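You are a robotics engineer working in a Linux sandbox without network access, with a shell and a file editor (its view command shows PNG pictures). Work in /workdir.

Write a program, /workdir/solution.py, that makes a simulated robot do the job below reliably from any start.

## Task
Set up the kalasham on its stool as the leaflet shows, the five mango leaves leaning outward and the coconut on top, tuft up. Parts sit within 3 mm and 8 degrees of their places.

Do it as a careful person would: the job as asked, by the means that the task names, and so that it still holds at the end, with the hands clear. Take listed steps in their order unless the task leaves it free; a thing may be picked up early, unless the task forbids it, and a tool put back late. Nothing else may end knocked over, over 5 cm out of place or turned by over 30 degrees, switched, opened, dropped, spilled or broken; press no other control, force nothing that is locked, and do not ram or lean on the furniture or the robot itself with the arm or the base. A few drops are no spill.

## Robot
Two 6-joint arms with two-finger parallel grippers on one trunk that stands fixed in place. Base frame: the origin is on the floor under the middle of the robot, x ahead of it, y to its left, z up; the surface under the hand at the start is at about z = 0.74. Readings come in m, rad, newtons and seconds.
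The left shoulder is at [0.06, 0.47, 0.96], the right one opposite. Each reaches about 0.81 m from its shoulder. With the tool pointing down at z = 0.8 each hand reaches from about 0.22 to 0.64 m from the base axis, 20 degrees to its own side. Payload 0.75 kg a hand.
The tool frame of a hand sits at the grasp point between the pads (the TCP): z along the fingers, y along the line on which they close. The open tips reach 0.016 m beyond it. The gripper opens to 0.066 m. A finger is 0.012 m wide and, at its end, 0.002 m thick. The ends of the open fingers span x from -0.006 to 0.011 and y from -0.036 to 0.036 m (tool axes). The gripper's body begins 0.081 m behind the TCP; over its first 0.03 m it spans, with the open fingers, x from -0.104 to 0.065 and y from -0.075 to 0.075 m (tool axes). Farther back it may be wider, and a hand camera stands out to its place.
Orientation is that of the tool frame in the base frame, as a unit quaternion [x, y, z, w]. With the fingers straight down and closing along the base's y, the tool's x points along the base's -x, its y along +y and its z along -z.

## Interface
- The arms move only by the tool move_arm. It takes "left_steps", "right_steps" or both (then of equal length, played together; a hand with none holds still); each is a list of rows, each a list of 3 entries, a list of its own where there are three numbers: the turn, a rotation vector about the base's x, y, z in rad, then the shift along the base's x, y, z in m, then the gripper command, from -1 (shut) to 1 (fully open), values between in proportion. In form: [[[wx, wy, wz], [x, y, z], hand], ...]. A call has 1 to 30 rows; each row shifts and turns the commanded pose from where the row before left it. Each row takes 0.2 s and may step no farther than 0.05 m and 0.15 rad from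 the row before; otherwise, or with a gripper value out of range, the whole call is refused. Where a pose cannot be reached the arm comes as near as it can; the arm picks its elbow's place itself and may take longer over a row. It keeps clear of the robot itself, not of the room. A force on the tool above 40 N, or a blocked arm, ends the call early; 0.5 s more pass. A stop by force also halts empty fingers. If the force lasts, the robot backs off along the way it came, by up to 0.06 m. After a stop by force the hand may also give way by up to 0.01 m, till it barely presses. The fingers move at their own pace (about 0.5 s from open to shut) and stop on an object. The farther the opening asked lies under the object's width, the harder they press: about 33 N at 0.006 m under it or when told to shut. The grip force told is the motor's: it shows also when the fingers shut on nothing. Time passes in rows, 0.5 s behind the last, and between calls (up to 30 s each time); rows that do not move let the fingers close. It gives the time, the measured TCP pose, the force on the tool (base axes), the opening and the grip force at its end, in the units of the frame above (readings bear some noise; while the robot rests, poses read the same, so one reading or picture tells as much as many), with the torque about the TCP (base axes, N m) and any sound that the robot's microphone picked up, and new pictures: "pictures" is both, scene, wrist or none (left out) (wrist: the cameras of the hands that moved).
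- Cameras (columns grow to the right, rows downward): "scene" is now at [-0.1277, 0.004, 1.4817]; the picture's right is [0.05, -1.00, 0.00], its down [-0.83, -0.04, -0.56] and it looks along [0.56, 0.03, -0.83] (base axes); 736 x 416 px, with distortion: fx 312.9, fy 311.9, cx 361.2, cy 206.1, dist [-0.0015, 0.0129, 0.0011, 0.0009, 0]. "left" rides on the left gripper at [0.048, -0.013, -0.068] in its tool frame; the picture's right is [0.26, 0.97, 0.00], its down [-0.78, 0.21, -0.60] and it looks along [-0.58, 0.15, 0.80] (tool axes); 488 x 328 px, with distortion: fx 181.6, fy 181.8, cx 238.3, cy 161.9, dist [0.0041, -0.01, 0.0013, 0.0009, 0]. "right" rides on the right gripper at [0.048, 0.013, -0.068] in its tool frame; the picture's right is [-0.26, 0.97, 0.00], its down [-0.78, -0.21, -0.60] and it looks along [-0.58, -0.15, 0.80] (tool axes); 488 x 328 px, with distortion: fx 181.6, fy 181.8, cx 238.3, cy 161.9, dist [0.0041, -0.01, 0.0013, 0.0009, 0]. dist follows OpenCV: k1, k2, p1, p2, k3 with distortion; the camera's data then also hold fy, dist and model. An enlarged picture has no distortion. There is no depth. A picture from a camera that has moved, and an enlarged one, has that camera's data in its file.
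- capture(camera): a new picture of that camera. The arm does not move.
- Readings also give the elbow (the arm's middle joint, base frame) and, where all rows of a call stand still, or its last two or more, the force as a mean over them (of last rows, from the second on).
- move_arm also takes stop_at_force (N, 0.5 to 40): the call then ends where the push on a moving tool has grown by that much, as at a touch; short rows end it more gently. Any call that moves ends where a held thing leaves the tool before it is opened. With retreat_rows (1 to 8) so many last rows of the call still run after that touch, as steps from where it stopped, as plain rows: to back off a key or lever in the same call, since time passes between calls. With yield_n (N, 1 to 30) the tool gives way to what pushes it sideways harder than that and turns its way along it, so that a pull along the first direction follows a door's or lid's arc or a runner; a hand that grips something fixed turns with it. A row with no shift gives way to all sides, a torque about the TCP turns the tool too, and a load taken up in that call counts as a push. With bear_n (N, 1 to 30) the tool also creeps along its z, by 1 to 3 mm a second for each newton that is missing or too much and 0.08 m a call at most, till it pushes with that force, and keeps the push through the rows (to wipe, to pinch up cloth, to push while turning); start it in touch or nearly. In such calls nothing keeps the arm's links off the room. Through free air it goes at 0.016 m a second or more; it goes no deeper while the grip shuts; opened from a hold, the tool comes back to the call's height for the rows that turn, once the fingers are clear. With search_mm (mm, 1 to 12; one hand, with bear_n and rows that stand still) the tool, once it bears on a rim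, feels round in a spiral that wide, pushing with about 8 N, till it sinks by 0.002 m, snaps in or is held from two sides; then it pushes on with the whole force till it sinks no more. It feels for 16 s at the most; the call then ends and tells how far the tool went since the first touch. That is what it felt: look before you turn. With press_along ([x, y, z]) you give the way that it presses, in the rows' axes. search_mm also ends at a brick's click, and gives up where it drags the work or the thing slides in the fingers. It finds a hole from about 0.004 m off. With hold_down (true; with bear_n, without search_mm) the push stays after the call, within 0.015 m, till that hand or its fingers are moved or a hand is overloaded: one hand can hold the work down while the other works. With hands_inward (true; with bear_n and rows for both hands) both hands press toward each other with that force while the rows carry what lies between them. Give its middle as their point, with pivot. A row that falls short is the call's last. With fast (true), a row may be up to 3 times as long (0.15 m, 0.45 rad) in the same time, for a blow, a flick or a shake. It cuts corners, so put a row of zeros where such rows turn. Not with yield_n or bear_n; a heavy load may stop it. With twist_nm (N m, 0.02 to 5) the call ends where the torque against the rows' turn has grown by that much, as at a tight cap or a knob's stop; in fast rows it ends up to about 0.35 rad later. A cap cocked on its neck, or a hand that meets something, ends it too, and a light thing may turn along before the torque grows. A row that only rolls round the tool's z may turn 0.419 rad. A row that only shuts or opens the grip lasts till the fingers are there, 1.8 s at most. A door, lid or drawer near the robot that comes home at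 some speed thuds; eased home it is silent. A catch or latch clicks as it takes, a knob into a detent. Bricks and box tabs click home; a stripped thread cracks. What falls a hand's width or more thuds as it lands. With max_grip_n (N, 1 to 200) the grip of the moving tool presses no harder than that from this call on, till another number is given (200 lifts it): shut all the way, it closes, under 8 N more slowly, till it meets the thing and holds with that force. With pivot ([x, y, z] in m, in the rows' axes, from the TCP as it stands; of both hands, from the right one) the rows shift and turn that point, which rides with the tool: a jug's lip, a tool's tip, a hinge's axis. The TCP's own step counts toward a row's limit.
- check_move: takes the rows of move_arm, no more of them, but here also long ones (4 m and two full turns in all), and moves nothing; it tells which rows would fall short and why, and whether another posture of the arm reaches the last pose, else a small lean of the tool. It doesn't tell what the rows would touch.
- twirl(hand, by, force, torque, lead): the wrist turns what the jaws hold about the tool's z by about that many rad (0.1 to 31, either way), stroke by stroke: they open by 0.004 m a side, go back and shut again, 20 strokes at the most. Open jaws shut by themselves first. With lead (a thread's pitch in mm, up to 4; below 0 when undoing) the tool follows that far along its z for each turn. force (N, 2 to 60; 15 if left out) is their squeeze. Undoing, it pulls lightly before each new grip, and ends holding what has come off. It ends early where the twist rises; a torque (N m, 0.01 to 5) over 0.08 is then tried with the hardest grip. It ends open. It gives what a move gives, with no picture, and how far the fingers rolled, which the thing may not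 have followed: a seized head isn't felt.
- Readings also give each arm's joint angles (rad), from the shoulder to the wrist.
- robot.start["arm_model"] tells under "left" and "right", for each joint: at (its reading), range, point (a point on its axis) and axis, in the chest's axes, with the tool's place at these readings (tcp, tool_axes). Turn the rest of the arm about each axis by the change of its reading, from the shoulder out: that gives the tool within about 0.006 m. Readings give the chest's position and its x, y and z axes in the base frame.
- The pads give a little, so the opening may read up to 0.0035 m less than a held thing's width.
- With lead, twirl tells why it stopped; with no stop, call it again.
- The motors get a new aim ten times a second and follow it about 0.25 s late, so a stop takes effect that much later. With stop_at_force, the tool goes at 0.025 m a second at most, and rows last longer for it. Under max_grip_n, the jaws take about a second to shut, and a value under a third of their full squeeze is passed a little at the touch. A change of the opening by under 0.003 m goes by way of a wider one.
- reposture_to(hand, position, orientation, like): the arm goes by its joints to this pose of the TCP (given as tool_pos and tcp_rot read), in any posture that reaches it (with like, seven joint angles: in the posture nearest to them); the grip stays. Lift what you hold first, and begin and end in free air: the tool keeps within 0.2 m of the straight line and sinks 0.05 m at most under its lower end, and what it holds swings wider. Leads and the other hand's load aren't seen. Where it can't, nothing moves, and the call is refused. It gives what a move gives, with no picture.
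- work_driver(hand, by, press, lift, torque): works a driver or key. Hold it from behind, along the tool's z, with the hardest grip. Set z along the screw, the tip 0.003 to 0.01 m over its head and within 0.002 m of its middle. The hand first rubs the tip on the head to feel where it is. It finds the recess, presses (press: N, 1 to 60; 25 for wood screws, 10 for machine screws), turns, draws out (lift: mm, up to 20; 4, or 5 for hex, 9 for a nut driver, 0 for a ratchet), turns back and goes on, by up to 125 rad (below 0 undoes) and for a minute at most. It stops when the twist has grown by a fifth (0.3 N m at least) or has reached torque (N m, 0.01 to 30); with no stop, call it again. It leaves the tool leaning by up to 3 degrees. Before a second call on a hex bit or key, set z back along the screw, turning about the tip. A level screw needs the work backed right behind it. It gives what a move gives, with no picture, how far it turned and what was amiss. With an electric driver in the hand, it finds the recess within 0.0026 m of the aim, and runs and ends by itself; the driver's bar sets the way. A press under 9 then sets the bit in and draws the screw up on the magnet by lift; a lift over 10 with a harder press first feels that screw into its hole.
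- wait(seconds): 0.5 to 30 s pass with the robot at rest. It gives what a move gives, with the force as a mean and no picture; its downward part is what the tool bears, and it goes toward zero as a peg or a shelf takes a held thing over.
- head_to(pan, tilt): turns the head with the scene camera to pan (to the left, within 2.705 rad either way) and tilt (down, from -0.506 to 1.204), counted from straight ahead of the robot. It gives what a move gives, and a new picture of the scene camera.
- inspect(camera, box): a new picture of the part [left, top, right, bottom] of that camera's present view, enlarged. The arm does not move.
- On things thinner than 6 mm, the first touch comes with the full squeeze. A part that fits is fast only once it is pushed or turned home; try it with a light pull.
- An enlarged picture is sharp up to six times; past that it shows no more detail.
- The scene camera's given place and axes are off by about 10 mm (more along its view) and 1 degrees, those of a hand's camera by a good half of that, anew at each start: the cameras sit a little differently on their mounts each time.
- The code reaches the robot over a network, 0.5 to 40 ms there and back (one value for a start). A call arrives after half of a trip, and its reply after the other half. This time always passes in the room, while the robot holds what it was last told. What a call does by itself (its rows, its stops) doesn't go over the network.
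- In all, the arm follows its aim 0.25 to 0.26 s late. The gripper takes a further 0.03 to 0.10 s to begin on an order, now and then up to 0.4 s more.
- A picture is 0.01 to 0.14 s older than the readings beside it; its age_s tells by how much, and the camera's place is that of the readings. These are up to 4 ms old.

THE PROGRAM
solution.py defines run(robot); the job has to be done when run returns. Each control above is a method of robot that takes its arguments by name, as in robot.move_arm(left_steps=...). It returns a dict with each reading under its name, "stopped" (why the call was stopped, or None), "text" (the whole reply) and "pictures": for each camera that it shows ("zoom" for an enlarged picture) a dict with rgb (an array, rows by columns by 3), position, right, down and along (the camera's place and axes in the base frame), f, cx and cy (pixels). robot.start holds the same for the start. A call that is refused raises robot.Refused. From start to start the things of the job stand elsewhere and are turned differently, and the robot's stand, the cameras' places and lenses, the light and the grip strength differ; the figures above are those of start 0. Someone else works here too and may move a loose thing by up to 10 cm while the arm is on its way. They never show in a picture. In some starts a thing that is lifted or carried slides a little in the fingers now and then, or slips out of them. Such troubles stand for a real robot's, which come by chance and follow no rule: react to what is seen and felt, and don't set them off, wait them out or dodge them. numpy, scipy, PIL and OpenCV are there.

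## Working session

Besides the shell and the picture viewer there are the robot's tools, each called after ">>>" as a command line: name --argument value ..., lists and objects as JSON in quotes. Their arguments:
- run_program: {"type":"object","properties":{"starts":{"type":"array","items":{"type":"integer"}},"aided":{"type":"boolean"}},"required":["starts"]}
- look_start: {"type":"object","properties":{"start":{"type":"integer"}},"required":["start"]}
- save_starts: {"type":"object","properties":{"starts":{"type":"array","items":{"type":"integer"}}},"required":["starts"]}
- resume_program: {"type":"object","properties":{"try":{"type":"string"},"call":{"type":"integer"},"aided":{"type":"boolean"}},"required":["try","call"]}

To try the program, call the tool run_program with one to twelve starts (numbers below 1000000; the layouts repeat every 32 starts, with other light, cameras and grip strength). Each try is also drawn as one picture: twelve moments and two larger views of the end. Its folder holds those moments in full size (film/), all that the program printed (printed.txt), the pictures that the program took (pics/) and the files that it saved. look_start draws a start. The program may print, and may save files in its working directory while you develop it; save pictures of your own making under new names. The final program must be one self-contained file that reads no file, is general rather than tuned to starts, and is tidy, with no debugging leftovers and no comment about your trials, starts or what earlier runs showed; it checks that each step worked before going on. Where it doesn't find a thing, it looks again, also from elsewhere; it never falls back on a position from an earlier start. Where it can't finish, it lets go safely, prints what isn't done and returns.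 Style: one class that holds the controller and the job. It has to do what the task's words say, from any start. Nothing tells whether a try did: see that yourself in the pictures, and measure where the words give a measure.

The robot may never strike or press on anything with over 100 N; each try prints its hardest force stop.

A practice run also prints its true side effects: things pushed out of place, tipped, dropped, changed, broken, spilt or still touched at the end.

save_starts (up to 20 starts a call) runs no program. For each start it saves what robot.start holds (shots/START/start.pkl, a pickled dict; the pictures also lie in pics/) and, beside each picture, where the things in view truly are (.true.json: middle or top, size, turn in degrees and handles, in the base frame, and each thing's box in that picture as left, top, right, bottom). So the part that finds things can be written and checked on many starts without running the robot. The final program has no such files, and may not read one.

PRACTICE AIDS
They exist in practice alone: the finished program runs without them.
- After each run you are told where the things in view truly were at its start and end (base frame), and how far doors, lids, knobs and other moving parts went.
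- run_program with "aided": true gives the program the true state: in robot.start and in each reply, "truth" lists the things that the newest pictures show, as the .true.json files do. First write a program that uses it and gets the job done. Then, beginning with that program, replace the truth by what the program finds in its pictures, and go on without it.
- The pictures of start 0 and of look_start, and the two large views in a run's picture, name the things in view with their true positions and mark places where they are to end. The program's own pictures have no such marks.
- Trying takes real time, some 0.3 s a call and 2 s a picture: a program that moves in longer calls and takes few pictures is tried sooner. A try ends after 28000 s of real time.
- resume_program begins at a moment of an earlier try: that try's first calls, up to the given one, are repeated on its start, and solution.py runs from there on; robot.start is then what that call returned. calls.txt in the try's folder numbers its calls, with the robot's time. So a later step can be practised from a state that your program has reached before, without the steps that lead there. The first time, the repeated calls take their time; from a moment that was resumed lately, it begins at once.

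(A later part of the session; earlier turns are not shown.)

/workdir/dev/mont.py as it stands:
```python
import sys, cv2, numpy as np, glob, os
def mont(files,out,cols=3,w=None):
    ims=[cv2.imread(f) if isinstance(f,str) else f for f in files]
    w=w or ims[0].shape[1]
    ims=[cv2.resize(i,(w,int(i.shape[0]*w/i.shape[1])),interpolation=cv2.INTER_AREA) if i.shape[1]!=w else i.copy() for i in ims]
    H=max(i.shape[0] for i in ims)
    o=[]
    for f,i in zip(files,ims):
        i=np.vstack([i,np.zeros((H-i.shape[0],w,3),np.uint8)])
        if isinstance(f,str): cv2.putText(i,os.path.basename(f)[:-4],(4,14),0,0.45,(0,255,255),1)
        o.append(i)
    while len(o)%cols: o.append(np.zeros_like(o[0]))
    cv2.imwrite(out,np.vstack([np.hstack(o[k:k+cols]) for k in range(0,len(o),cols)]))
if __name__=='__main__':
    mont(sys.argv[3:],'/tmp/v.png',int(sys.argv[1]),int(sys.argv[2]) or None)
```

```bash
cd /workdir && cat src/a_math.py src/c_solids.py src/d_vision.py
```

```text
"""Sets up the kalasham on its stool: pot ring, pot, marigold ring, leaf collar, five leaves, coconut."""
import cv2
import numpy as np
from scipy.interpolate import CubicSpline, PchipInterpolator
from scipy.ndimage import distance_transform_edt, gaussian_filter1d, maximum_filter1d
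from scipy.optimize import least_squares
from scipy.spatial import ConvexHull, cKDTree
from scipy.spatial.transform import Rotation

MM = 0.001
DEG = np.pi / 180
EX, EY, UP = np.eye(3)


# ---------------------------------------------------------------- frames

def unit(v):
    v = np.asarray(v, float)
    return v / np.maximum(np.linalg.norm(v, axis=-1, keepdims=True), 1e-12)


def length(v):
    return np.linalg.norm(v, axis=-1)


def rot(v):
    return cv2.Rodrigues(np.asarray(v, float))[0]


def rotvec(R):
    return Rotation.from_matrix(R).as_rotvec()


def angle(a, b):
    return np.arccos(np.clip(unit(a) @ unit(b), -1, 1))


def wrap(a, period=2 * np.pi):
    return (a + period / 2) % period - period / 2


def heading(a):
    return np.stack([np.cos(a), np.sin(a), 0 * a], -1)


def bearing(v):
    return np.arctan2(v[1], v[0])


def swing(a, b):
    """The shortest rotation that takes direction a to direction b."""
    return rot(unit(np.cross(a, b)) * angle(a, b))


def axes(z, y):
    """A rotation with the given z axis, its y axis as near to y as can be."""
    z = unit(z)
    x = unit(np.cross(y, z))
    return np.column_stack([x, np.cross(z, x), z])


def frame(R=None, p=(0, 0, 0)):
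    T = np.eye(4)
    if R is not None:
        T[:3, :3] = R
    T[:3, 3] = p
    return T


def inverse(T):
    return frame(T[:3, :3].T, -T[:3, :3].T @ T[:3, 3])


def carry(T, P):
    return np.asarray(P, float) @ T[:3, :3].T + T[:3, 3]


def into(T, P):
    return (np.asarray(P, float) - T[:3, 3]) @ T[:3, :3]


def shifted(T, d):
    return frame(T[:3, :3], T[:3, 3] + d)


def turned(T, w, about):
    R = rot(w)
    return frame(R @ T[:3, :3], about + R @ (T[:3, 3] - about))


def gap(A, B):
    """Distance and angle between two frames."""
    return length(A[:3, 3] - B[:3, 3]), length(rotvec(A[:3, :3] @ B[:3, :3].T))


# ---------------------------------------------------------------- solids
# A solid is a dict: "distance" (signed, from points in its frame), "edges" (what an eye at a given
# place sees of it: points, tangents and kinds), "skin" (points on it), "middle" and "reach".

PLAIN, GREEN, VEIN = 0, 1, 2


def box_distance(P, middle, half):
    d = np.abs(P - middle) - half
    return length(np.maximum(d, 0)) + np.minimum(d.max(-1), 0)


def box_skin(middle, half, pitch):
    grid = np.meshgrid(*[np.linspace(-h, h, int(2 * h / pitch) + 2) for h in half], indexing='ij')
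    P = np.stack(grid, -1).reshape(-1, 3)
    return P[(np.abs(P) > np.array(half) - 1e-9).any(1)] + middle


def resample(line, count):
    line = np.asarray(line, float)
    s = np.r_[0, np.cumsum(length(np.diff(line, axis=0)))]
    return np.column_stack([np.interp(np.linspace(0, s[-1], count), s, c) for c in line.T])


def stroke(line, count, kind=PLAIN):
    """Edge samples along a polyline, without its very ends."""
    P = resample(line, count + 1)
    return (P[1:] + P[:-1]) / 2, unit(P[1:] - P[:-1]), np.full(count, kind)


def circle(radius, z, count=48, middle=(0, 0, 0)):
    a = np.arange(count) * 2 * np.pi / count
    return radius * heading(a) + z * UP + middle, heading(a + np.pi / 2), np.full(count, PLAIN)


def joined(strokes):
    return tuple(np.concatenate(part) for part in zip(*strokes))


def solid(distance, edges, skin):
    middle = (skin.min(0) + skin.max(0)) / 2
    return dict(distance=distance, edges=edges, skin=skin, middle=middle, reach=length(skin - middle).max())


def lathe(outline, creases, flanks):
    """A turned solid from its closed (r, z) outline, its sharp circles and its smooth outer flanks."""
    outline = np.array(outline, float)
    cell, low = 0.25 * MM, outline[:, 1].min() - 20 * MM
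    size = ((outline.max(0) + 20 * MM - [0, low]) / cell).astype(int)
    mask = np.zeros(size[::-1], np.uint8)
    cv2.fillPoly(mask, [np.round((outline - [0, low]) / cell * 16).astype(np.int32)], 1, shift=4)
    table = (distance_transform_edt(1 - mask) - distance_transform_edt(mask) + mask) * cell

    def distance(P):
        at = np.stack([np.hypot(P[..., 0], P[..., 1]), P[..., 2] - low], -1) / cell
        inside = np.clip(at, 0, size - 1)
        i = np.rint(inside).astype(int)
        return table[i[..., 1], i[..., 0]] + length(at - inside) * cell * 0.7

    fixed = [circle(r, z) for r, z in creases]
    sides = [stroke(np.array(line, float), count)[:2] for line, count in flanks]

    def edges(eye):
        found = list(fixed)
        for P, T in sides:
            (r, z), (tr, tz) = P.T, T.T
            c = (r - tr * (z - eye[2]) / np.where(np.abs(tz) < 1e-6, 1e-6, tz)) / max(np.hypot(*eye[:2]), 1e-6)
            for sign in (-1, 1):
                out = heading(bearing(eye) + sign * np.arccos(np.clip(c, -1, 1)))
                points = r[:, None] * out + z[:, None] * UP
                normal = tz[:, None] * out - tr[:, None] * UP
                keep = np.abs(c) < 0.985
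                found.append((points[keep], unit(np.cross(normal, points - eye))[keep], np.full(keep.sum(), PLAIN)))
        return joined(found)

    ring = resample(np.vstack([outline, outline[:1]]), int(length(np.diff(outline, axis=0)).sum() / (5 * MM)) + 2)
    skin = np.vstack([circle(r, z, int(r * 2 * np.pi / (5 * MM)) + 1)[0] for r, z in ring])
    return solid(distance, edges, skin)


def smooth(points, count=40):
    """A rounded curve through a few (r, z) points."""
    points = np.array(points, float)
    s = np.r_[0, np.cumsum(length(np.diff(points, axis=0)))]
    return CubicSpline(s, points)(np.linspace(0, s[-1], count))


def rectangle(half_x, half_y, z, counts, x=0.0):
    corners = np.array([[-1, -1], [1, -1], [1, 1], [-1, 1], [-1, -1]]) * [half_x, half_y] + [x, 0]
    return [stroke([[*a, z], [*b, z]], counts[i % 2]) for i, (a, b) in enumerate(zip(corners, corners[1:]))]


def make_collar(flange=52.5, under=16.0, deck=19.0, cup=(29.7, 26.4, 24.0), bore=(20.1, 14.0), spigot=22.6,
                at=44.45, half=(4.5, 7.2), top=33.0):
    outline = [(bore[0], 0), (spigot, 0), (spigot, under), (flange, under), (flange, deck), (cup[0], deck),
               (cup[0], cup[2]), (cup[1], cup[2]), bore]
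    body = lathe(np.array(outline) * MM,
                 np.array([(flange, under), (flange, deck), (cup[0], cup[2]), (cup[1], cup[2]), (bore[0], 0),
                           (spigot, 0)]) * MM, [])
    turns = [rot(UP * k * 72 * DEG) for k in range(5)]
    middle, size = np.array([at, 0, (deck + top) / 2]) * MM, np.array([*half, (top - deck) / 2]) * MM
    lines = rectangle(*half, top, (4, 6), at)
    lines += [stroke([(at + i * half[0], j * half[1], deck + 1), (at + i * half[0], j * half[1], top - 1)], 5)
              for i in (-1, 1) for j in (-1, 1)]
    P, T, kind = joined(lines)
    sockets = [(P @ R.T * MM, T @ R.T, kind) for R in turns]

    def distance(P):
        a = wrap(np.arctan2(P[..., 1], P[..., 0]), 72 * DEG)
        r = np.hypot(P[..., 0], P[..., 1])
        folded = np.stack([r * np.cos(a), r * np.sin(a), P[..., 2]], -1)
        return np.minimum(body['distance'](P), box_distance(folded, middle, size))

    skin = np.vstack([body['skin']] + [box_skin(middle, size, 5 * MM) @ R.T for R in turns])
    return solid(distance, lambda eye: joined([body['edges'](eye)] + sockets), skin)


def make_leaf(stem=(1.5, 4.0, 25.5), span=92.0, lean=(29.0, 44.0, 60.0), fold=(0.15, 0.6), vein=0.8,
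              widths=(5.0, 9.4, 12.2, 15.6, 17.2, 16.1, 12.9, 7.9, 0.8)):
    """The stem stands on the origin along z; the blade leans toward x, its rims folded up a little."""
    s = np.linspace(0, 1, 161)
    tilt = np.polyval(np.polyfit([0, 0.5, 1], lean, 2), s) * DEG
    along = np.column_stack([np.sin(tilt), 0 * s, np.cos(tilt)])
    outward = np.cross(EY, along)
    spine = (stem[2] * UP + np.vstack([[0, 0, 0], np.cumsum(along[1:] + along[:-1], 0) * span / 320])) * MM
    half = PchipInterpolator([0, 0.06, 0.125, 0.25, 0.4, 0.55, 0.7, 0.85, 1], widths)(s) * MM
    size = np.array([stem[0], stem[1], stem[2] / 2]) * MM
    bend = cKDTree(spine[:, ::2])

    def surface(i, y):
        return spine[i] + y[:, None] * EY - fold[0] * np.abs(y)[:, None] * outward[i]

    def distance(P):
        i = bend.query(P[..., ::2])[1]
        d, y = P - spine[i], np.abs(P[..., 1])
        beside = np.maximum(y - half[i], np.abs((d * along[i]).sum(-1)) - MM)
        above = np.abs((d * outward[i]).sum(-1) + fold[0] * np.minimum(y, half[i])) - 0.9 * MM
        blade = np.hypot(np.maximum(above, 0), np.maximum(beside, 0)) + np.minimum(np.maximum(above, beside), 0)
        return np.minimum(blade, box_distance(P, size[2] * UP, size))

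    def edges(eye):
        found = []
        i = np.arange(0, 161, 5)
        for side in (1, -1):
            rim = surface(i, side * half[i])
            normal = outward[i] + side * fold[0] * EY
            facing = np.sign(((rim - eye) * normal).sum(1))
            flank = np.sign((rim - eye) @ EY * side)
            P, T, kind = stroke(rim + (facing * flank)[:, None] * normal * fold[1] * MM, 30, GREEN)
            found.append((P, T * (side * np.interp(np.linspace(0, 160, 30), i, facing))[:, None], kind))
        P, T, kind = stroke(spine[8:140] - vein * MM * outward[8:140], 16, VEIN)
        seen = (unit(eye - P) * np.cross(T, EY)).sum(1) > 0.25
        found.append((P[seen], T[seen], kind[seen]))
        near = np.sign(eye[:2] + 1e-9)
        for corner in (near * [1, -1], near * [-1, 1]):
            found.append(stroke([[*(corner * size[:2]), 3 * MM], [*(corner * size[:2]), 2 * size[2] - MM]], 14))
        foot = near[0] * np.sign(eye[2] + 1e-9) * size[0] * 0.5
        found.append(stroke([[foot, -size[1] * 0.7, 0], [foot, size[1] * 0.7, 0]], 4))
        return joined(found)

    rows = [(i, y) for i in range(0, 161, 5) for y in np.linspace(-half[i], half[i], int(half[i] / (1.5 * MM)) + 2)]
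    blade = surface(*[np.array(column) for column in zip(*rows)])
    stalk = box_skin(size[2] * UP, size, 4 * MM)
    return dict(solid(distance, edges, np.vstack([blade, stalk])), spine=spine, along=along, blade=blade, stalk=stalk)


def make_ring(outer=34.3, bead=35.0, inner=30.0, top=22.0, bevel=1.0):
    outline = [(inner, 0), (outer - bevel, 0), (outer, bevel), (outer, 9), (bead, top / 2), (outer, top - 9),
               (outer, top - bevel), (outer - bevel, top), (inner, top)]
    creases = [(inner, 0), (inner, top), (outer, bevel), (outer, top - bevel)]
    return lathe(np.array(outline) * MM, np.array(creases) * MM, [(np.array([(outer, 2), (outer, top - 2)]) * MM, 6)])


def make_pot(foot=(26.0, 4.0), belly=(30.0, 40.0, 47.5, 50.0, 47.5, 41.0, 31.0), neck=(27.0, 27.5), lip=(35.0, 96.5),
             mouth=(32.0, 24.0, 89.0), top=99.0):
    side = smooth(np.column_stack([belly + neck, (5, 14, 28, 43, 58, 69, 78, 84, 89)]))
    outline = np.vstack([[(0, 0), (foot[0], 0), foot], side, [lip, (lip[0], top), (mouth[0], top), mouth[1:],
                                                               (mouth[1], 80), (44, 50), (40, 22), (24, 5), (0, 5)]])
    return lathe(outline * MM, np.array([(lip[0], top), (mouth[0], top), lip]) * MM, [(side * MM, 44)])


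def make_marigold(radius=46.0, tube=8.5):
    a = np.linspace(-np.pi, np.pi, 61)
    section = np.column_stack([radius + tube * np.cos(a), 11 * (1 + np.sin(a) * tube / 11)]) * MM
    shape = lathe(section, [], [])

    def edges(eye):
        P, T, kind = circle(radius * MM, 11 * MM, 60)
        out = unit(np.cross(T, P - eye)) * tube * MM
        return joined([(P + out, T, kind), (P - out, T, kind)])

    return dict(shape, edges=edges)


def make_coconut(body=(12.0, 26.0, 36.0, 40.5, 40.0, 35.0, 27.0, 18.0), tuft=(13.0, 11.5, 12.0, 12.5), top=136.0):
    side = smooth(np.column_stack([body + tuft, (0, 8, 21, 38, 53, 68, 81, 93, 103, 113, 123, top - 3)]), 60)
    outline = np.vstack([[(0, 0)], side, [(tuft[-1] - 4, top), (0, top)]])
    return lathe(outline * MM, np.array([(tuft[-1] - 4, top)]) * MM, [(side * MM, 60)])


# ---------------------------------------------------------------- pictures
# A view is a dict: "rgb", "T" (the camera's frame: right, down, along), "f", "c" and "blind" (solids
# with their frames that may hide things).

def project(view, P):
    Q = into(view['T'], P)
    return Q[..., :2] / np.maximum(Q[..., 2:], 1e-4) * view['f'] + view['c']


def rays(view, uv):
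    d = (np.asarray(uv, float) - view['c']) / view['f']
    return unit(np.concatenate([d, np.ones_like(d[..., :1])], -1) @ view['T'][:3, :3].T)


def on_plane(view, uv, z):
    d, eye = rays(view, uv), view['T'][:3, 3]
    return eye + d * (z - eye[2]) / np.minimum(d[..., 2:], -1e-3)


def in_picture(view, uv, margin=2):
    height, width = view['rgb'].shape[:2]
    return (uv >= margin).all(-1) & (uv[..., 0] < width - 1 - margin) & (uv[..., 1] < height - 1 - margin)


def sample(image, uv):
    flat = uv.reshape(-1, uv.shape[-2], 2).astype(np.float32)
    out = cv2.remap(image, flat, None, cv2.INTER_LINEAR, borderMode=cv2.BORDER_REPLICATE)
    return out.reshape(uv.shape[:-1] + image.shape[2:])


def tones(view):
    """Greenness, yellowness and brightness, as logarithms, so that shade changes mainly the last."""
    if 'tones' not in view:
        r, g, b = cv2.split(np.log(cv2.GaussianBlur(view['rgb'].astype(np.float32), (0, 0), 0.7) + 12))
        view['tones'] = cv2.merge([1.3 * (g - r), 0.7 * ((g + r) / 2 - b), 0.75 * (0.3 * r + 0.6 * g + 0.1 * b)])
    return view['tones']


def hidden(shape, T, P, eye, margin, pitch):
    """Which of the points the solid hides from the eye."""
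    Q, e = into(T, P), into(T, eye)
    d, far = unit(e - Q), length(e - Q)
    nearest = ((shape['middle'] - Q) * d).sum(1)
    chord = (shape['reach'] + abs(margin)) ** 2 - length(Q + d * nearest[:, None] - shape['middle']) ** 2
    chord = np.sqrt(np.maximum(chord, 0))
    t, end = np.maximum(nearest - chord, 1.2 * MM), np.minimum(nearest + chord, far - 15 * MM)
    out, live = np.zeros(len(P), bool), np.flatnonzero(t < end)
    while len(live):
        room = shape['distance'](Q[live] + d[live] * t[live, None]) - margin
        out[live[room < 0]] = True
        t[live] += np.maximum(room * 0.9, pitch)
        live = live[(room >= 0) & (t[live] < end[live])]
    return out


def outline(view, shape, T, others=()):
    """The edge samples of a solid that show in a view: points, pixels, normals in the picture, kinds."""
    eye = view['T'][:3, 3]
    P, D, kind = shape['edges'](into(T, eye))
    P, D = carry(T, P), D @ T[:3, :3].T
    uv = project(view, P)
    keep = in_picture(view, uv) & (length(np.cross(D, unit(P - eye))) > 0.2) & (into(view['T'], P)[:, 2] > 0.02)
    keep[keep] = ~hidden(shape, T, P[keep], eye, -0.3 * MM, 0.9 * MM)
    for other, at in list(view['blind']) + list(others):
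        keep[keep] = ~hidden(other, at, P[keep], eye, other.get('halo', -0.3 * MM), 1.2 * MM)
    along = unit(project(view, P + D * 1e-4) - uv)
    return P[keep], uv[keep], np.column_stack([-along[:, 1], along[:, 0]])[keep], kind[keep]


def edge_strength(view, uv, normal, kind, span):
    """For each sample, how much like its edge the picture is at each pixel along its normal (0 to 1)."""
    steps = np.arange(-span - 2, span + 3)
    across = np.column_stack([normal[:, 1], -normal[:, 0]])
    line = uv[:, None] + steps[:, None] * normal[:, None]
    profile = sum(sample(tones(view), line + k * across[:, None]) for k in (-1.3, 0, 1.3)) / 3
    slope = (profile[:, 3:-1] - profile[:, 1:-3]) / 2
    strength = length(slope)
    green = kind == GREEN
    strength[green] = np.maximum(-slope[green][..., 0], 0) * 0.8 + 0.2 * strength[green]
    light = profile[kind == VEIN][..., 2]
    strength[kind == VEIN] = np.maximum(light[:, 2:-2] - np.maximum(light[:, 4:], light[:, :-4]), 0)
    return strength / (strength + 0.035)


def nearest_edges(strength, width):
    """Offset and strength of the edge that each sample most likely belongs to."""
    span = strength.shape[1] // 2
    left, mid, right = strength[:, :-2], strength[:, 1:-1], strength[:, 2:]
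    offset = np.arange(1 - span, span) + 0.5 * (left - right) / np.minimum(left - 2 * mid + right, -1e-6)
    worth = np.where((mid >= left) & (mid > right) & (mid > 0.27), mid * np.exp(-0.5 * (offset / width) ** 2), 0)
    rows, best = np.arange(len(mid)), worth.argmax(1)
    found = worth[rows, best] > 0
    return np.where(found, offset[rows, best], 0), np.where(found, mid[rows, best], 0)


def doubt(shift, turn):
    """The spread of a pose: standard deviations of its shift (m) and its turn (rad), per axis or for all."""
    return np.diag(np.r_[np.broadcast_to(shift, 3), np.broadcast_to(turn, 3)].astype(float))


def normal_motion(view, P, normal, about):
    """Pixels along each normal per unit of shift, and of turn about a point, of the sampled points."""
    Q = into(view['T'], P)
    g = np.column_stack([normal, -(normal * Q[:, :2]).sum(1) / Q[:, 2]]) * (view['f'] / Q[:, 2:])
    g = g @ view['T'][:3, :3].T
    return np.hstack([g, np.cross(P - about, g)])


def fit(parts, views, search=True, seed=0):
    """Lays solids (shape, frame, doubt) over the edges in the views; a view's "doubt" lets its camera move.

    Gives for each part a dict: "T", "cov" (of its middle's shift and its turn), "match" (the share of its
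    visible edge samples that lie on an edge), "count" and "per_view"; and the views as they were moved.
    """
    rng = np.random.default_rng(seed)
    for view in views:
        tones(view)
    spreads = [part[2] for part in parts] + [view.get('doubt', doubt(0, 0)) for view in views]
    pivots = [carry(T, shape['middle']) for shape, T, _ in parts]
    pivots += [pivots[0]] * len(views)
    starts = [part[1] for part in parts] + [view['T'] for view in views]
    size = 6 * len(spreads)
    u = np.zeros(size)

    def linearise(scale, least):
        moves = [S @ x for S, x in zip(spreads, u.reshape(-1, 6))]
        now = [shifted(turned(T, m[3:], c), m[:3]) for T, m, c in zip(starts, moves, pivots)]
        moved = [dict(view, T=T) for view, T in zip(views, now[len(parts):])]
        found = []
        for k, view in enumerate(moved, len(parts)):
            for i, (shape, _, _) in enumerate(parts):
                others = [(part[0], now[j]) for j, part in enumerate(parts) if j != i]
                P, uv, normal, kind = outline(view, shape, now[i], others)
                J = np.zeros((len(P), size))
                for b, sign in ((i, 1), (k, -1)):
                    J[:, 6 * b:6 * b + 6] = sign * normal_motion(view, P, normal, pivots[b] + moves[b][:3]) @ spreads[b]
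                found.append((i, k - len(parts), view, uv, normal, kind, J))
        J = np.vstack([item[6] for item in found])
        if len(J) < 12:
            return now, moved, J, None, None
        span = int(np.clip(3 * scale * np.percentile(length(J), 80), least, 70))
        table = np.vstack([edge_strength(*item[2:6], span) for item in found if len(item[3])])
        return now, moved, J, table, np.vstack([np.tile(item[:2], (len(item[3]), 1)) for item in found])

    for scale in (1.0, 0.45, 0.15) if search else ():
        _, _, J, table, _ = linearise(scale, 5)
        if table is None:
            break
        span = table.shape[1] // 2
        table = np.maximum(table - gaussian_filter1d(table, 5, axis=1), 0) + 0.25 * table
        mean, root, rows = np.zeros(size), np.eye(size) * scale, np.arange(len(J)) * table.shape[1]
        for _ in range(7):
            tries = mean + rng.standard_normal((500, size)) @ root.T
            tries[0] = mean
            blur = np.clip(np.median(length(J @ root)) / 4, 0.5, 5)
            soft = gaussian_filter1d(maximum_filter1d(table, int(blur) * 2 + 1, axis=1), blur, axis=1).ravel()
            at = np.clip(np.rint((tries @ J.T).astype(np.float32)) + span, 0, 2 * span).astype(int)
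            worth = soft[at + rows].mean(1) - 0.002 * ((u + tries) ** 2).sum(1)
            best = tries[np.argsort(-worth)[:40]]
            new = np.average(best, 0, weights=np.linspace(1, 0.1, 40) ** 2)
            spread = (best - new).T @ (best - new) / 40
            root = np.linalg.cholesky(0.8 * spread + 0.2 * root @ root.T + 1e-8 * np.eye(size))
            mean = new
        u = u + mean
    normal_matrix = np.eye(size)
    for width in (3.0, 2.0, 1.3, 1.0):
        _, _, J, table, _ = linearise(0, int(2.5 * width) + 2)
        if table is None:
            break
        offset, strength = nearest_edges(table, width)
        step = np.zeros(size)
        for _ in range(4):
            w = strength / (1 + ((offset - J @ step) / (0.6 * width)) ** 2) ** 2 * 0.5
            normal_matrix = (J.T * w) @ J + np.eye(size)
            step = np.linalg.solve(normal_matrix, (J.T * w) @ offset - u)
        u = u + step
    now, moved, J, table, owner = linearise(0, 4)
    cov = np.linalg.inv(normal_matrix)
    if table is None:
        good, owner = np.zeros(0), np.zeros((0, 2))
    else:
        offset, strength = nearest_edges(table, 1.0)
        good = (strength > 0) * np.exp(-0.5 * (offset / 0.9) ** 2)
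    results = []
    for i in range(len(parts)):
        mine, b = owner[:, 0] == i, slice(6 * i, 6 * i + 6)
        shares = [good[mine & (owner[:, 1] == k)] for k in range(len(views))]
        results.append(dict(T=now[i], cov=spreads[i] @ cov[b, b] @ spreads[i].T, count=int(mine.sum()),
                            match=good[mine].sum() / max(mine.sum(), 1), strain=length(u[b]),
                            per_view=[(x.sum() / max(len(x), 1), len(x)) for x in shares]))
    return results, moved
```

```bash
cd /workdir && cat dev/base.py dev/dots.py dev/tools.py dev/e4.py
```

```text
import numpy as np, pickle, time, json
from scipy.spatial.transform import Rotation as Rot
import cv2
np.set_printoptions(precision=4, suppress=True, linewidth=160)

def unit(v):
    v=np.asarray(v,float); return v/np.linalg.norm(v)
def rot(v): return Rot.from_rotvec(np.asarray(v,float)).as_matrix()
def rvec(R): return Rot.from_matrix(R).as_rotvec()
SH={'left':np.array([0.06,0.47,0.96]),'right':np.array([0.06,-0.47,0.96])}
def tool_R(z, xhint):
    z=unit(z); x=unit(np.asarray(xhint,float)-z*np.dot(xhint,z)); return np.column_stack([x,np.cross(z,x),z])
def radial_R(h,p,lean,roll=0.0):
    d=np.array(p,float)-SH[h]; d[2]=0; d=unit(d)
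    z=d*np.sin(lean)+np.array([0,0,-1.])*np.cos(lean)
    x=-d*np.cos(lean)+np.array([0,0,-1.])*np.sin(lean)
    return tool_R(z,x)@rot([0,0,roll])
CAMP={'left':np.array([0.048,-0.013,-0.068]),'right':np.array([0.048,0.013,-0.068])}
class Dev:
    def __init__(s,robot):
        s.r=robot; s.last=robot.start; s.grip={'left':1.0,'right':1.0}; s.log=[]; s.n=0
        s.cmd={h:s.pose(h) for h in SH}
    def pose(s,h):
        return np.array(s.last[h+'_tool_pos']),Rot.from_quat(s.last[h+'_tcp_rot']).as_matrix()
    def call(s,name,**kw):
        r=getattr(s.r,name)(**kw)
        if 'left_tool_pos' in r: s.last=r
        s.log.append((name,kw,{k:v for k,v in r.items()}, {k:v for k,v in s.last.items() if k!='pictures'}))
        return r
    def go(s,h,p,R=None,grip=None,step=0.03,turn=0.12,**kw):
        p0,R0=s.cmd[h]; p=np.array(p,float)
        if R is None: R=R0
        if grip is not None: s.grip[h]=grip
        w=rvec(R@R0.T); d=p-p0
        n=max(1,int(np.ceil(max(np.linalg.norm(d)/step,np.linalg.norm(w)/turn))))
        rows=[[list(map(float,w/n)),list(map(float,d/n)),float(s.grip[h])]]*n
        for i in range(0,n,30):
            r=s.call('move_arm',**{h+'_steps':rows[i:i+30]},**kw)
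            if r['stopped']: print('STOPPED',r['stopped']); break
        s.cmd[h]=(p,R)
        pm,Rm=s.pose(h)
        print(h,'cmd',p,'err mm',(pm-p)*1000,'deg',np.degrees(rvec(Rm@R.T)),'F',r[h+'_contact_force'],'w',r[h+'_grip_width'],'t',r['clock'])
        return r
    def zoom_at(s,cam,pic,P,half):
        v=np.array(P)-pic['position']; u=pic['f']*v@pic['right']/(v@pic['along'])+pic['cx']; w=pic['f']*v@pic['down']/(v@pic['along'])+pic['cy']
        H,W=pic['rgb'].shape[:2]; hh=half*H/W
        u=np.clip(u,half,W-half); w=np.clip(w,hh,H-hh)
        return s.call('inspect',camera=cam,box=[int(u-half),int(w-hh),int(u+half),int(w+hh)])
    def save(s,name='log.pkl'):
        pickle.dump((s.r.start,s.log),open(name,'wb'))
def truth(r,name):
    return [t for t in r['truth'] if name in t['name']]

SIDE={'left':-1.0,'right':1.0}
UPPER,BEND,FORE,HAND=np.hypot(0.3,0.06),np.arctan2(0.06,0.3),0.3,0.1997
def Rx(a): c,s=np.cos(a),np.sin(a); return np.array([[1,0,0],[0,c,-s],[0,s,c]])
def Ry(a): c,s=np.cos(a),np.sin(a); return np.array([[c,0,s],[0,1,0],[-s,0,c]])
def Rz(a): c,s=np.cos(a),np.sin(a); return np.array([[c,-s,0],[s,c,0],[0,0,1]])
FLANGE=np.array([[0,0,1.],[0,1,0],[-1,0,0]])
def chain(h,q):
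    "q: physical angles (waist about +z, shoulder, elbow, roll about +x, pitch, roll about +x)"
    R1=Rz(q[0]); R2=R1@Ry(q[1]); e=SH[h]+R2@[0.06,0,0.3]
    R3=R2@Ry(q[2]-np.pi/2); w=e+R3[:,0]*FORE
    R4=R3@Rx(q[3]); R5=R4@Ry(q[4]); R6=R5@Rx(q[5])
    p=w+R6[:,0]*HAND
    axes=np.array([R1[:,2],R1[:,1],R1[:,1],R3[:,0],R4[:,1],R5[:,0]])
    pts=np.array([SH[h],SH[h],e,w,w,w])
    return p,R6@FLANGE,axes,pts
def fk(h,q): return chain(h,q)[:2]
def phys(h,j):
    s=SIDE[h]; return np.array([s*j[0],j[1],j[3],s*j[4],j[5],s*j[6]])
LO=np.array([-3.0,-1.78,0.36,-3.0,-1.8,-3.0]); HI=np.array([3.0,1.2,3.05,3.0,2.17,3.0])
def ik(h,p,R,flip=False):
    w=p-R[:,2]*HAND-SH[h]; q1=np.arctan2(w[1],w[0]); r=np.hypot(w[0],w[1]); D=np.hypot(r,w[2])
    c=(D*D-UPPER**2-FORE**2)/(2*UPPER*FORE)
    if abs(c)>1: return None
    b=np.arccos(c); q3=b+BEND
    q2=np.arctan2(r,w[2])-np.arctan2(FORE*np.sin(b),UPPER+FORE*np.cos(b))-BEND
    M=(Rz(q1)@Ry(q2+q3-np.pi/2)).T@R@FLANGE.T
    s=-1 if flip else 1
    q5=s*np.arccos(np.clip(M[0,0],-1,1)); q4=np.arctan2(s*M[1,0],-s*M[2,0]); q6=np.arctan2(s*M[0,1],s*M[0,2])
    return np.array([q1,q2,q3,q4,q5,q6])
def jrows(h,qs,p0,R0,grip,step=0.03,turn=0.12):
    rows=[]; 
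    for qa,qb in zip(qs[:-1],qs[1:]):
        n=1
        while True:
            P=[fk(h,qa+(qb-qa)*k/n) for k in range(n+1)]
            if np.abs(qb-qa).max()/n<0.15 and all(np.linalg.norm(a[0]-b[0])<step and np.linalg.norm(rvec(b[1]@a[1].T))<turn for a,b in zip(P[:-1],P[1:])): break
            n+=1
        for p,R in P[1:]:
            rows.append([list(map(float,rvec(R@R0.T))),list(map(float,p-p0)),float(grip)]); p0,R0=p,R
    return rows
def goq(s,h,qs,**kw):
    p0,R0=s.cmd[h]; qs=[ik(h,p0,R0)]+list(qs)
    rows=jrows(h,qs,p0,R0,s.grip[h])
    for i in range(0,len(rows),30):
        r=s.call('move_arm',**{h+'_steps':rows[i:i+30]},**(kw if i+30>=len(rows) else {}))
        if r['stopped'] or 'reach' in r['text']: print('SHORT',r['stopped'],[l for l in r['text'].split('\n') if 'reach' in l])
    s.cmd[h]=fk(h,qs[-1]); s.log[-1][1]['_q']=(h,qs[-1])
    return r
Dev.goq=goq
GP=np.array([[0,.04,.016],[0,-.04,.016],[.035,.06,-.06],[-.035,.06,-.06],[.035,-.06,-.06],[-.035,-.06,-.06],[.07,0,-.06],[-.105,0,-.1],[-.105,0,-.15],[.03,.075,-.1],[-.03,.075,-.1],[.03,-.075,-.1],[-.03,-.075,-.1],[.04,0,-.2],[-.04,0,-.2]])
def safe(h,q,zmin=0.86):
    if (q<LO).any() or (q>HI).any() or q[4]<0.25: return False
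    p,R=fk(h,q); P=p+GP@R.T
    return P[:,2].min()>zmin and P[:,0].max()<0.64 and not ((P[:,0]<0.22)&(P[:,2]<0.95)).any() and P[:,0].min()>0.1
def safepath(h,a,b,zmin=0.86): return all(safe(h,a+(b-a)*t,zmin) for t in np.linspace(0,1,25))
def park(h): return np.array([SIDE[h]*0.15,-0.3,1.6,0,1.6,0])
from base import *
def cam_R(pic):
    M=np.column_stack([pic['right'],pic['down'],pic['along']]); u,_,v=np.linalg.svd(M); return u@v
def find_dots(rgb):
    f=rgb.astype(np.float32); g=cv2.GaussianBlur(f[...,1],(0,0),0.7)
    th=g-cv2.GaussianBlur(g,(0,0),7)
    m=(th>6).astype(np.uint8)
    n,lab,st,cen=cv2.connectedComponentsWithStats(m,connectivity=4)
    out=[]
    for i in range(1,n):
        x,y,w,h,a=st[i]
        if a<6 or a>400 or a<0.45*w*h or max(w,h)>3.5*min(w,h): continue
        sub=lab[y:y+h,x:x+w]==i; px=f[y:y+h,x:x+w][sub].mean(0)
        if px[2]>0.72*px[1] or px[1]<0.55*px[0]: continue
        ww=(g[y:y+h,x:x+w]-g[y:y+h,x:x+w][sub].min()+2)*sub; yy,xx=np.mgrid[y:y+h,x:x+w]
        out.append([(ww*xx).sum()/ww.sum(),(ww*yy).sum()/ww.sum()])
    return np.array(out)
def dots3(c,yaw,r=0.0515,ph=0):
    a=yaw+ph+np.arange(16)*np.pi/8
    return c+np.column_stack([r*np.cos(a),r*np.sin(a),0*a])
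def proj(pic,P,R=None,C=None):
    R=cam_R(pic) if R is None else R; C=pic['position'] if C is None else C
    v=(P-C)@R; return v[...,:2]/v[...,2:]*pic['f']+[pic['cx'],pic['cy']]
def pnp(pic,P):
    D=find_dots(pic['rgb']); uv=proj(pic,P); best=None
    for a in D:
        for b in uv:
            if np.linalg.norm(a-b)>70: continue
            e=np.linalg.norm((uv+a-b)[:,None]-D[None],axis=2).min(1); s=np.minimum(e,14).sum()
            if best is None or s<best[0]: best=(s,a-b)
    u=uv+best[1]; K=np.array([[pic['f'],0,pic['cx']],[0,pic['f'],pic['cy']],[0,0,1]])
    R=cam_R(pic); rv=rvec(R.T).reshape(3,1); tv=(-R.T@pic['position']).reshape(3,1)
    for thr in (14,8,4,2):
        E=np.linalg.norm(u[:,None]-D[None],axis=2); j=E.argmin(1); ok=E.min(1)<thr
        if ok.sum()<8: return None
        _,rv,tv=cv2.solvePnP(P[ok],D[j[ok]],K,None,rv,tv,True)
        R=rot(rv.ravel()).T; C=-R@tv.ravel(); u=proj(pic,P,R,C)
    return R,C,ok,D[j],np.sqrt(np.mean(np.sum((u-D[j])[ok]**2,1)))
if __name__=='__main__':
    import sys
    s,log=pickle.load(open('runs/006_start25/log.pkl','rb')); t=truth(s,'stool')[0]
    P=dots3(np.array(t['centre'])+[0,0,0.015],np.radians(t['yaw']))
    ims=[]
    for n,kw,r,last in log:
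        if n=='inspect' and kw['camera']=='right':
            pic=r['pictures']['zoom']; o=pnp(pic,P)
            if o is None: print('none'); continue
            R,C,ok,D,e=o
            if len(ims)<6:
                print(ok.sum(),round(e,2),(C-pic['position'])*1000,np.degrees(rvec(R@cam_R(pic).T)))
                c=np.array(t['centre'])+[0,0,0.015]; y=np.radians(t['yaw'])
                g=np.stack(np.meshgrid(np.arange(-450,450)/5000,np.arange(-450,450)/5000),-1)
                W=c+g[...,:1]*[np.cos(y),np.sin(y),0]+g[...,1:]*[-np.sin(y),np.cos(y),0]
                uv=proj(pic,W,R,C).astype(np.float32)
                ims.append(cv2.remap(pic['rgb'][...,::-1],uv[...,0],uv[...,1],cv2.INTER_CUBIC))
    im=np.hstack(ims[:2]).copy()
    for k in (0,900):
        cv2.rectangle(im,(k+450-360,450-360),(k+450+360,450+360),(0,255,0),1); cv2.circle(im,(k+450,450),180,(0,255,0),1)
    cv2.imwrite('/tmp/v.png',cv2.resize(im,None,fx=0.8,fy=0.8,interpolation=cv2.INTER_AREA))
import pickle, time, glob, sys, os
for f in sorted(glob.glob('/workdir/src/[a-y]_*.py')): exec(compile(open(f).read(),f,'exec'))
np.set_printoptions(precision=3, suppress=True, linewidth=170)
from mont import mont
def overlay(view,items,s=2,crop=None,pad=15):
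    im=cv2.resize(np.ascontiguousarray(view['rgb'][...,::-1]),None,fx=s,fy=s,interpolation=cv2.INTER_CUBIC); al=[]
    for k,(shape,T) in enumerate(items):
        P,uv,n,kind=outline(view,shape,T,[it for j,it in enumerate(items) if j!=k]); al.append(uv)
        for p,nn,kk in zip(uv,n,kind):
            q=(p+0.5)*s-0.5
            cv2.circle(im,tuple(int(x*16) for x in q),16,[(255,255,0),(255,0,255),(255,255,255)][min(kk,2)],-1,cv2.LINE_AA,4)
            if kk==1 and crop=='n': cv2.line(im,tuple(int(x) for x in q),tuple(int(x) for x in q+nn*6),(255,0,255))
    if crop and sum(len(a) for a in al):
        a=np.vstack(al); c=(a.min(0)+a.max(0))/2; h=(a.max(0)-a.min(0)).max()/2+pad
        im=cv2.getRectSubPix(im,(int(2*h*s),int(2*h*s)),tuple(map(float,c*s)))
    return im
def geo_views():
    V,X,tr=pickle.load(open('/workdir/dev/geo.pkl','rb'))
    return {k:dict(rgb=v['rgb'],T=frame(v['R'],v['C']),f=v['f'],c=v['c'],blind=[],doubt=doubt(0.5*MM,0.15*DEG)) for k,v in V.items()},tr
def shapefit(make,params,sig,T,views,rounds=5,spread=None):
    "params: dict name->value/tuple; sig: same keys -> sd"
    keys=list(params); sizes=[np.size(params[k]) for k in keys]
    x0=np.concatenate([np.ravel(params[k]) for k in keys]).astype(float); sg=np.concatenate([np.broadcast_to(np.ravel(sig[k]),n) for k,n in zip(keys,sizes)]).astype(float)
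    def un(x): return {k:(tuple(v) if np.ndim(params[k]) else v[0]) for k,v in zip(keys,np.split(x,np.cumsum(sizes)[:-1]))}
    x=x0.copy(); spread=doubt(2*MM,2*DEG) if spread is None else spread
    (r,),views=fit([(make(**un(x)),T,spread)],views); T=r['T']; ux=np.zeros(len(x)); up=np.zeros(6+6*len(views))
    for it in range(rounds):
        width=max(1.0,4-it*0.6); sh=make(**un(x)); alt=[make(**un(x+np.eye(len(x))[j]*0.02)) for j in range(len(x))]
        A=[];b=[];W=[]; c=carry(T,sh['middle'])
        for k,v in enumerate(views):
            eye=into(T,v['T'][:3,3]); Pall=sh['edges'](eye)[0]
            P,uv,n,kind=outline(v,sh,T); idx=cKDTree(Pall).query(into(T,P))[1]
            off,st=nearest_edges(edge_strength(v,uv,n,kind,int(width*2.5)+2),width)
            M=normal_motion(v,P,n,c); J=np.zeros((len(P),len(x)+6+6*len(views)))
            for j,a in enumerate(alt):
                Pa=a['edges'](eye)[0]
                if len(Pa)!=len(Pall): Pa=Pa[cKDTree(Pa).query(Pall)[1]]
                J[:,j]=(M[:,:3]*((Pa-Pall)[idx]@T[:3,:3].T)).sum(1)/0.02*sg[j]
            J[:,len(x):len(x)+6]=M@spread; J[:,len(x)+6+6*k:len(x)+12+6*k]=-M@v['doubt']
            A.append(J);b.append(off);W.append(st)
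        A=np.vstack(A);b=np.concatenate(b);W=np.concatenate(W); step=np.zeros(A.shape[1]); u=np.r_[ux,up]
        for _ in range(5):
            w=W/(1+((b-A@step)/(0.6*width))**2)**2; N=(A.T*w)@A+np.eye(len(u)); step=np.linalg.solve(N,(A.T*w)@b-u)
        ux+=step[:len(x)]; up+=step[len(x):]; x=x0+ux*sg; m=spread@step[len(x):len(x)+6]; T=shifted(turned(T,m[3:],c),m[:3])
        for k,v in enumerate(views):
            m=v['doubt']@step[len(x)+6+6*k:len(x)+12+6*k]; v['T']=shifted(turned(v['T'],m[3:],c),m[:3])
    sd=np.sqrt(np.diag(np.linalg.inv(N)))[:len(x)]*sg
    for k,a,s in zip(keys,np.split(x,np.cumsum(sizes)[:-1]),np.split(sd,np.cumsum(sizes)[:-1])): print(k,np.round(a,2),'+-',np.round(s,2))
    print('inliers',np.mean((np.abs(b)<1)&(W>0)),'pose',T[:3,3],np.degrees(rotvec(T[:3,:3])))
    return make(**un(x)),T,views
def run(robot):
    d=Dev(robot); h='right'
    for k in SH: d.goq(k,[park(k)])
    p=np.array([0.48,-0.05,0.92]); q=ik(h,p,rot([0,0,0.5])@radial_R(h,p,0.6,0.5)); print(q)
    d.goq(h,[q])
    for k in range(4): d.call('wait',seconds=[0.5,1,3,10][k])
    for j in range(6):
        off=0; st=0.002 if j<3 else 0.004
        for s,n in ((1,18),(-1,26),(1,8)):
            for i in range(n):
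                off+=s*st; qq=q.copy(); qq[j]+=off; d.goq(h,[qq])
    d.save()
```

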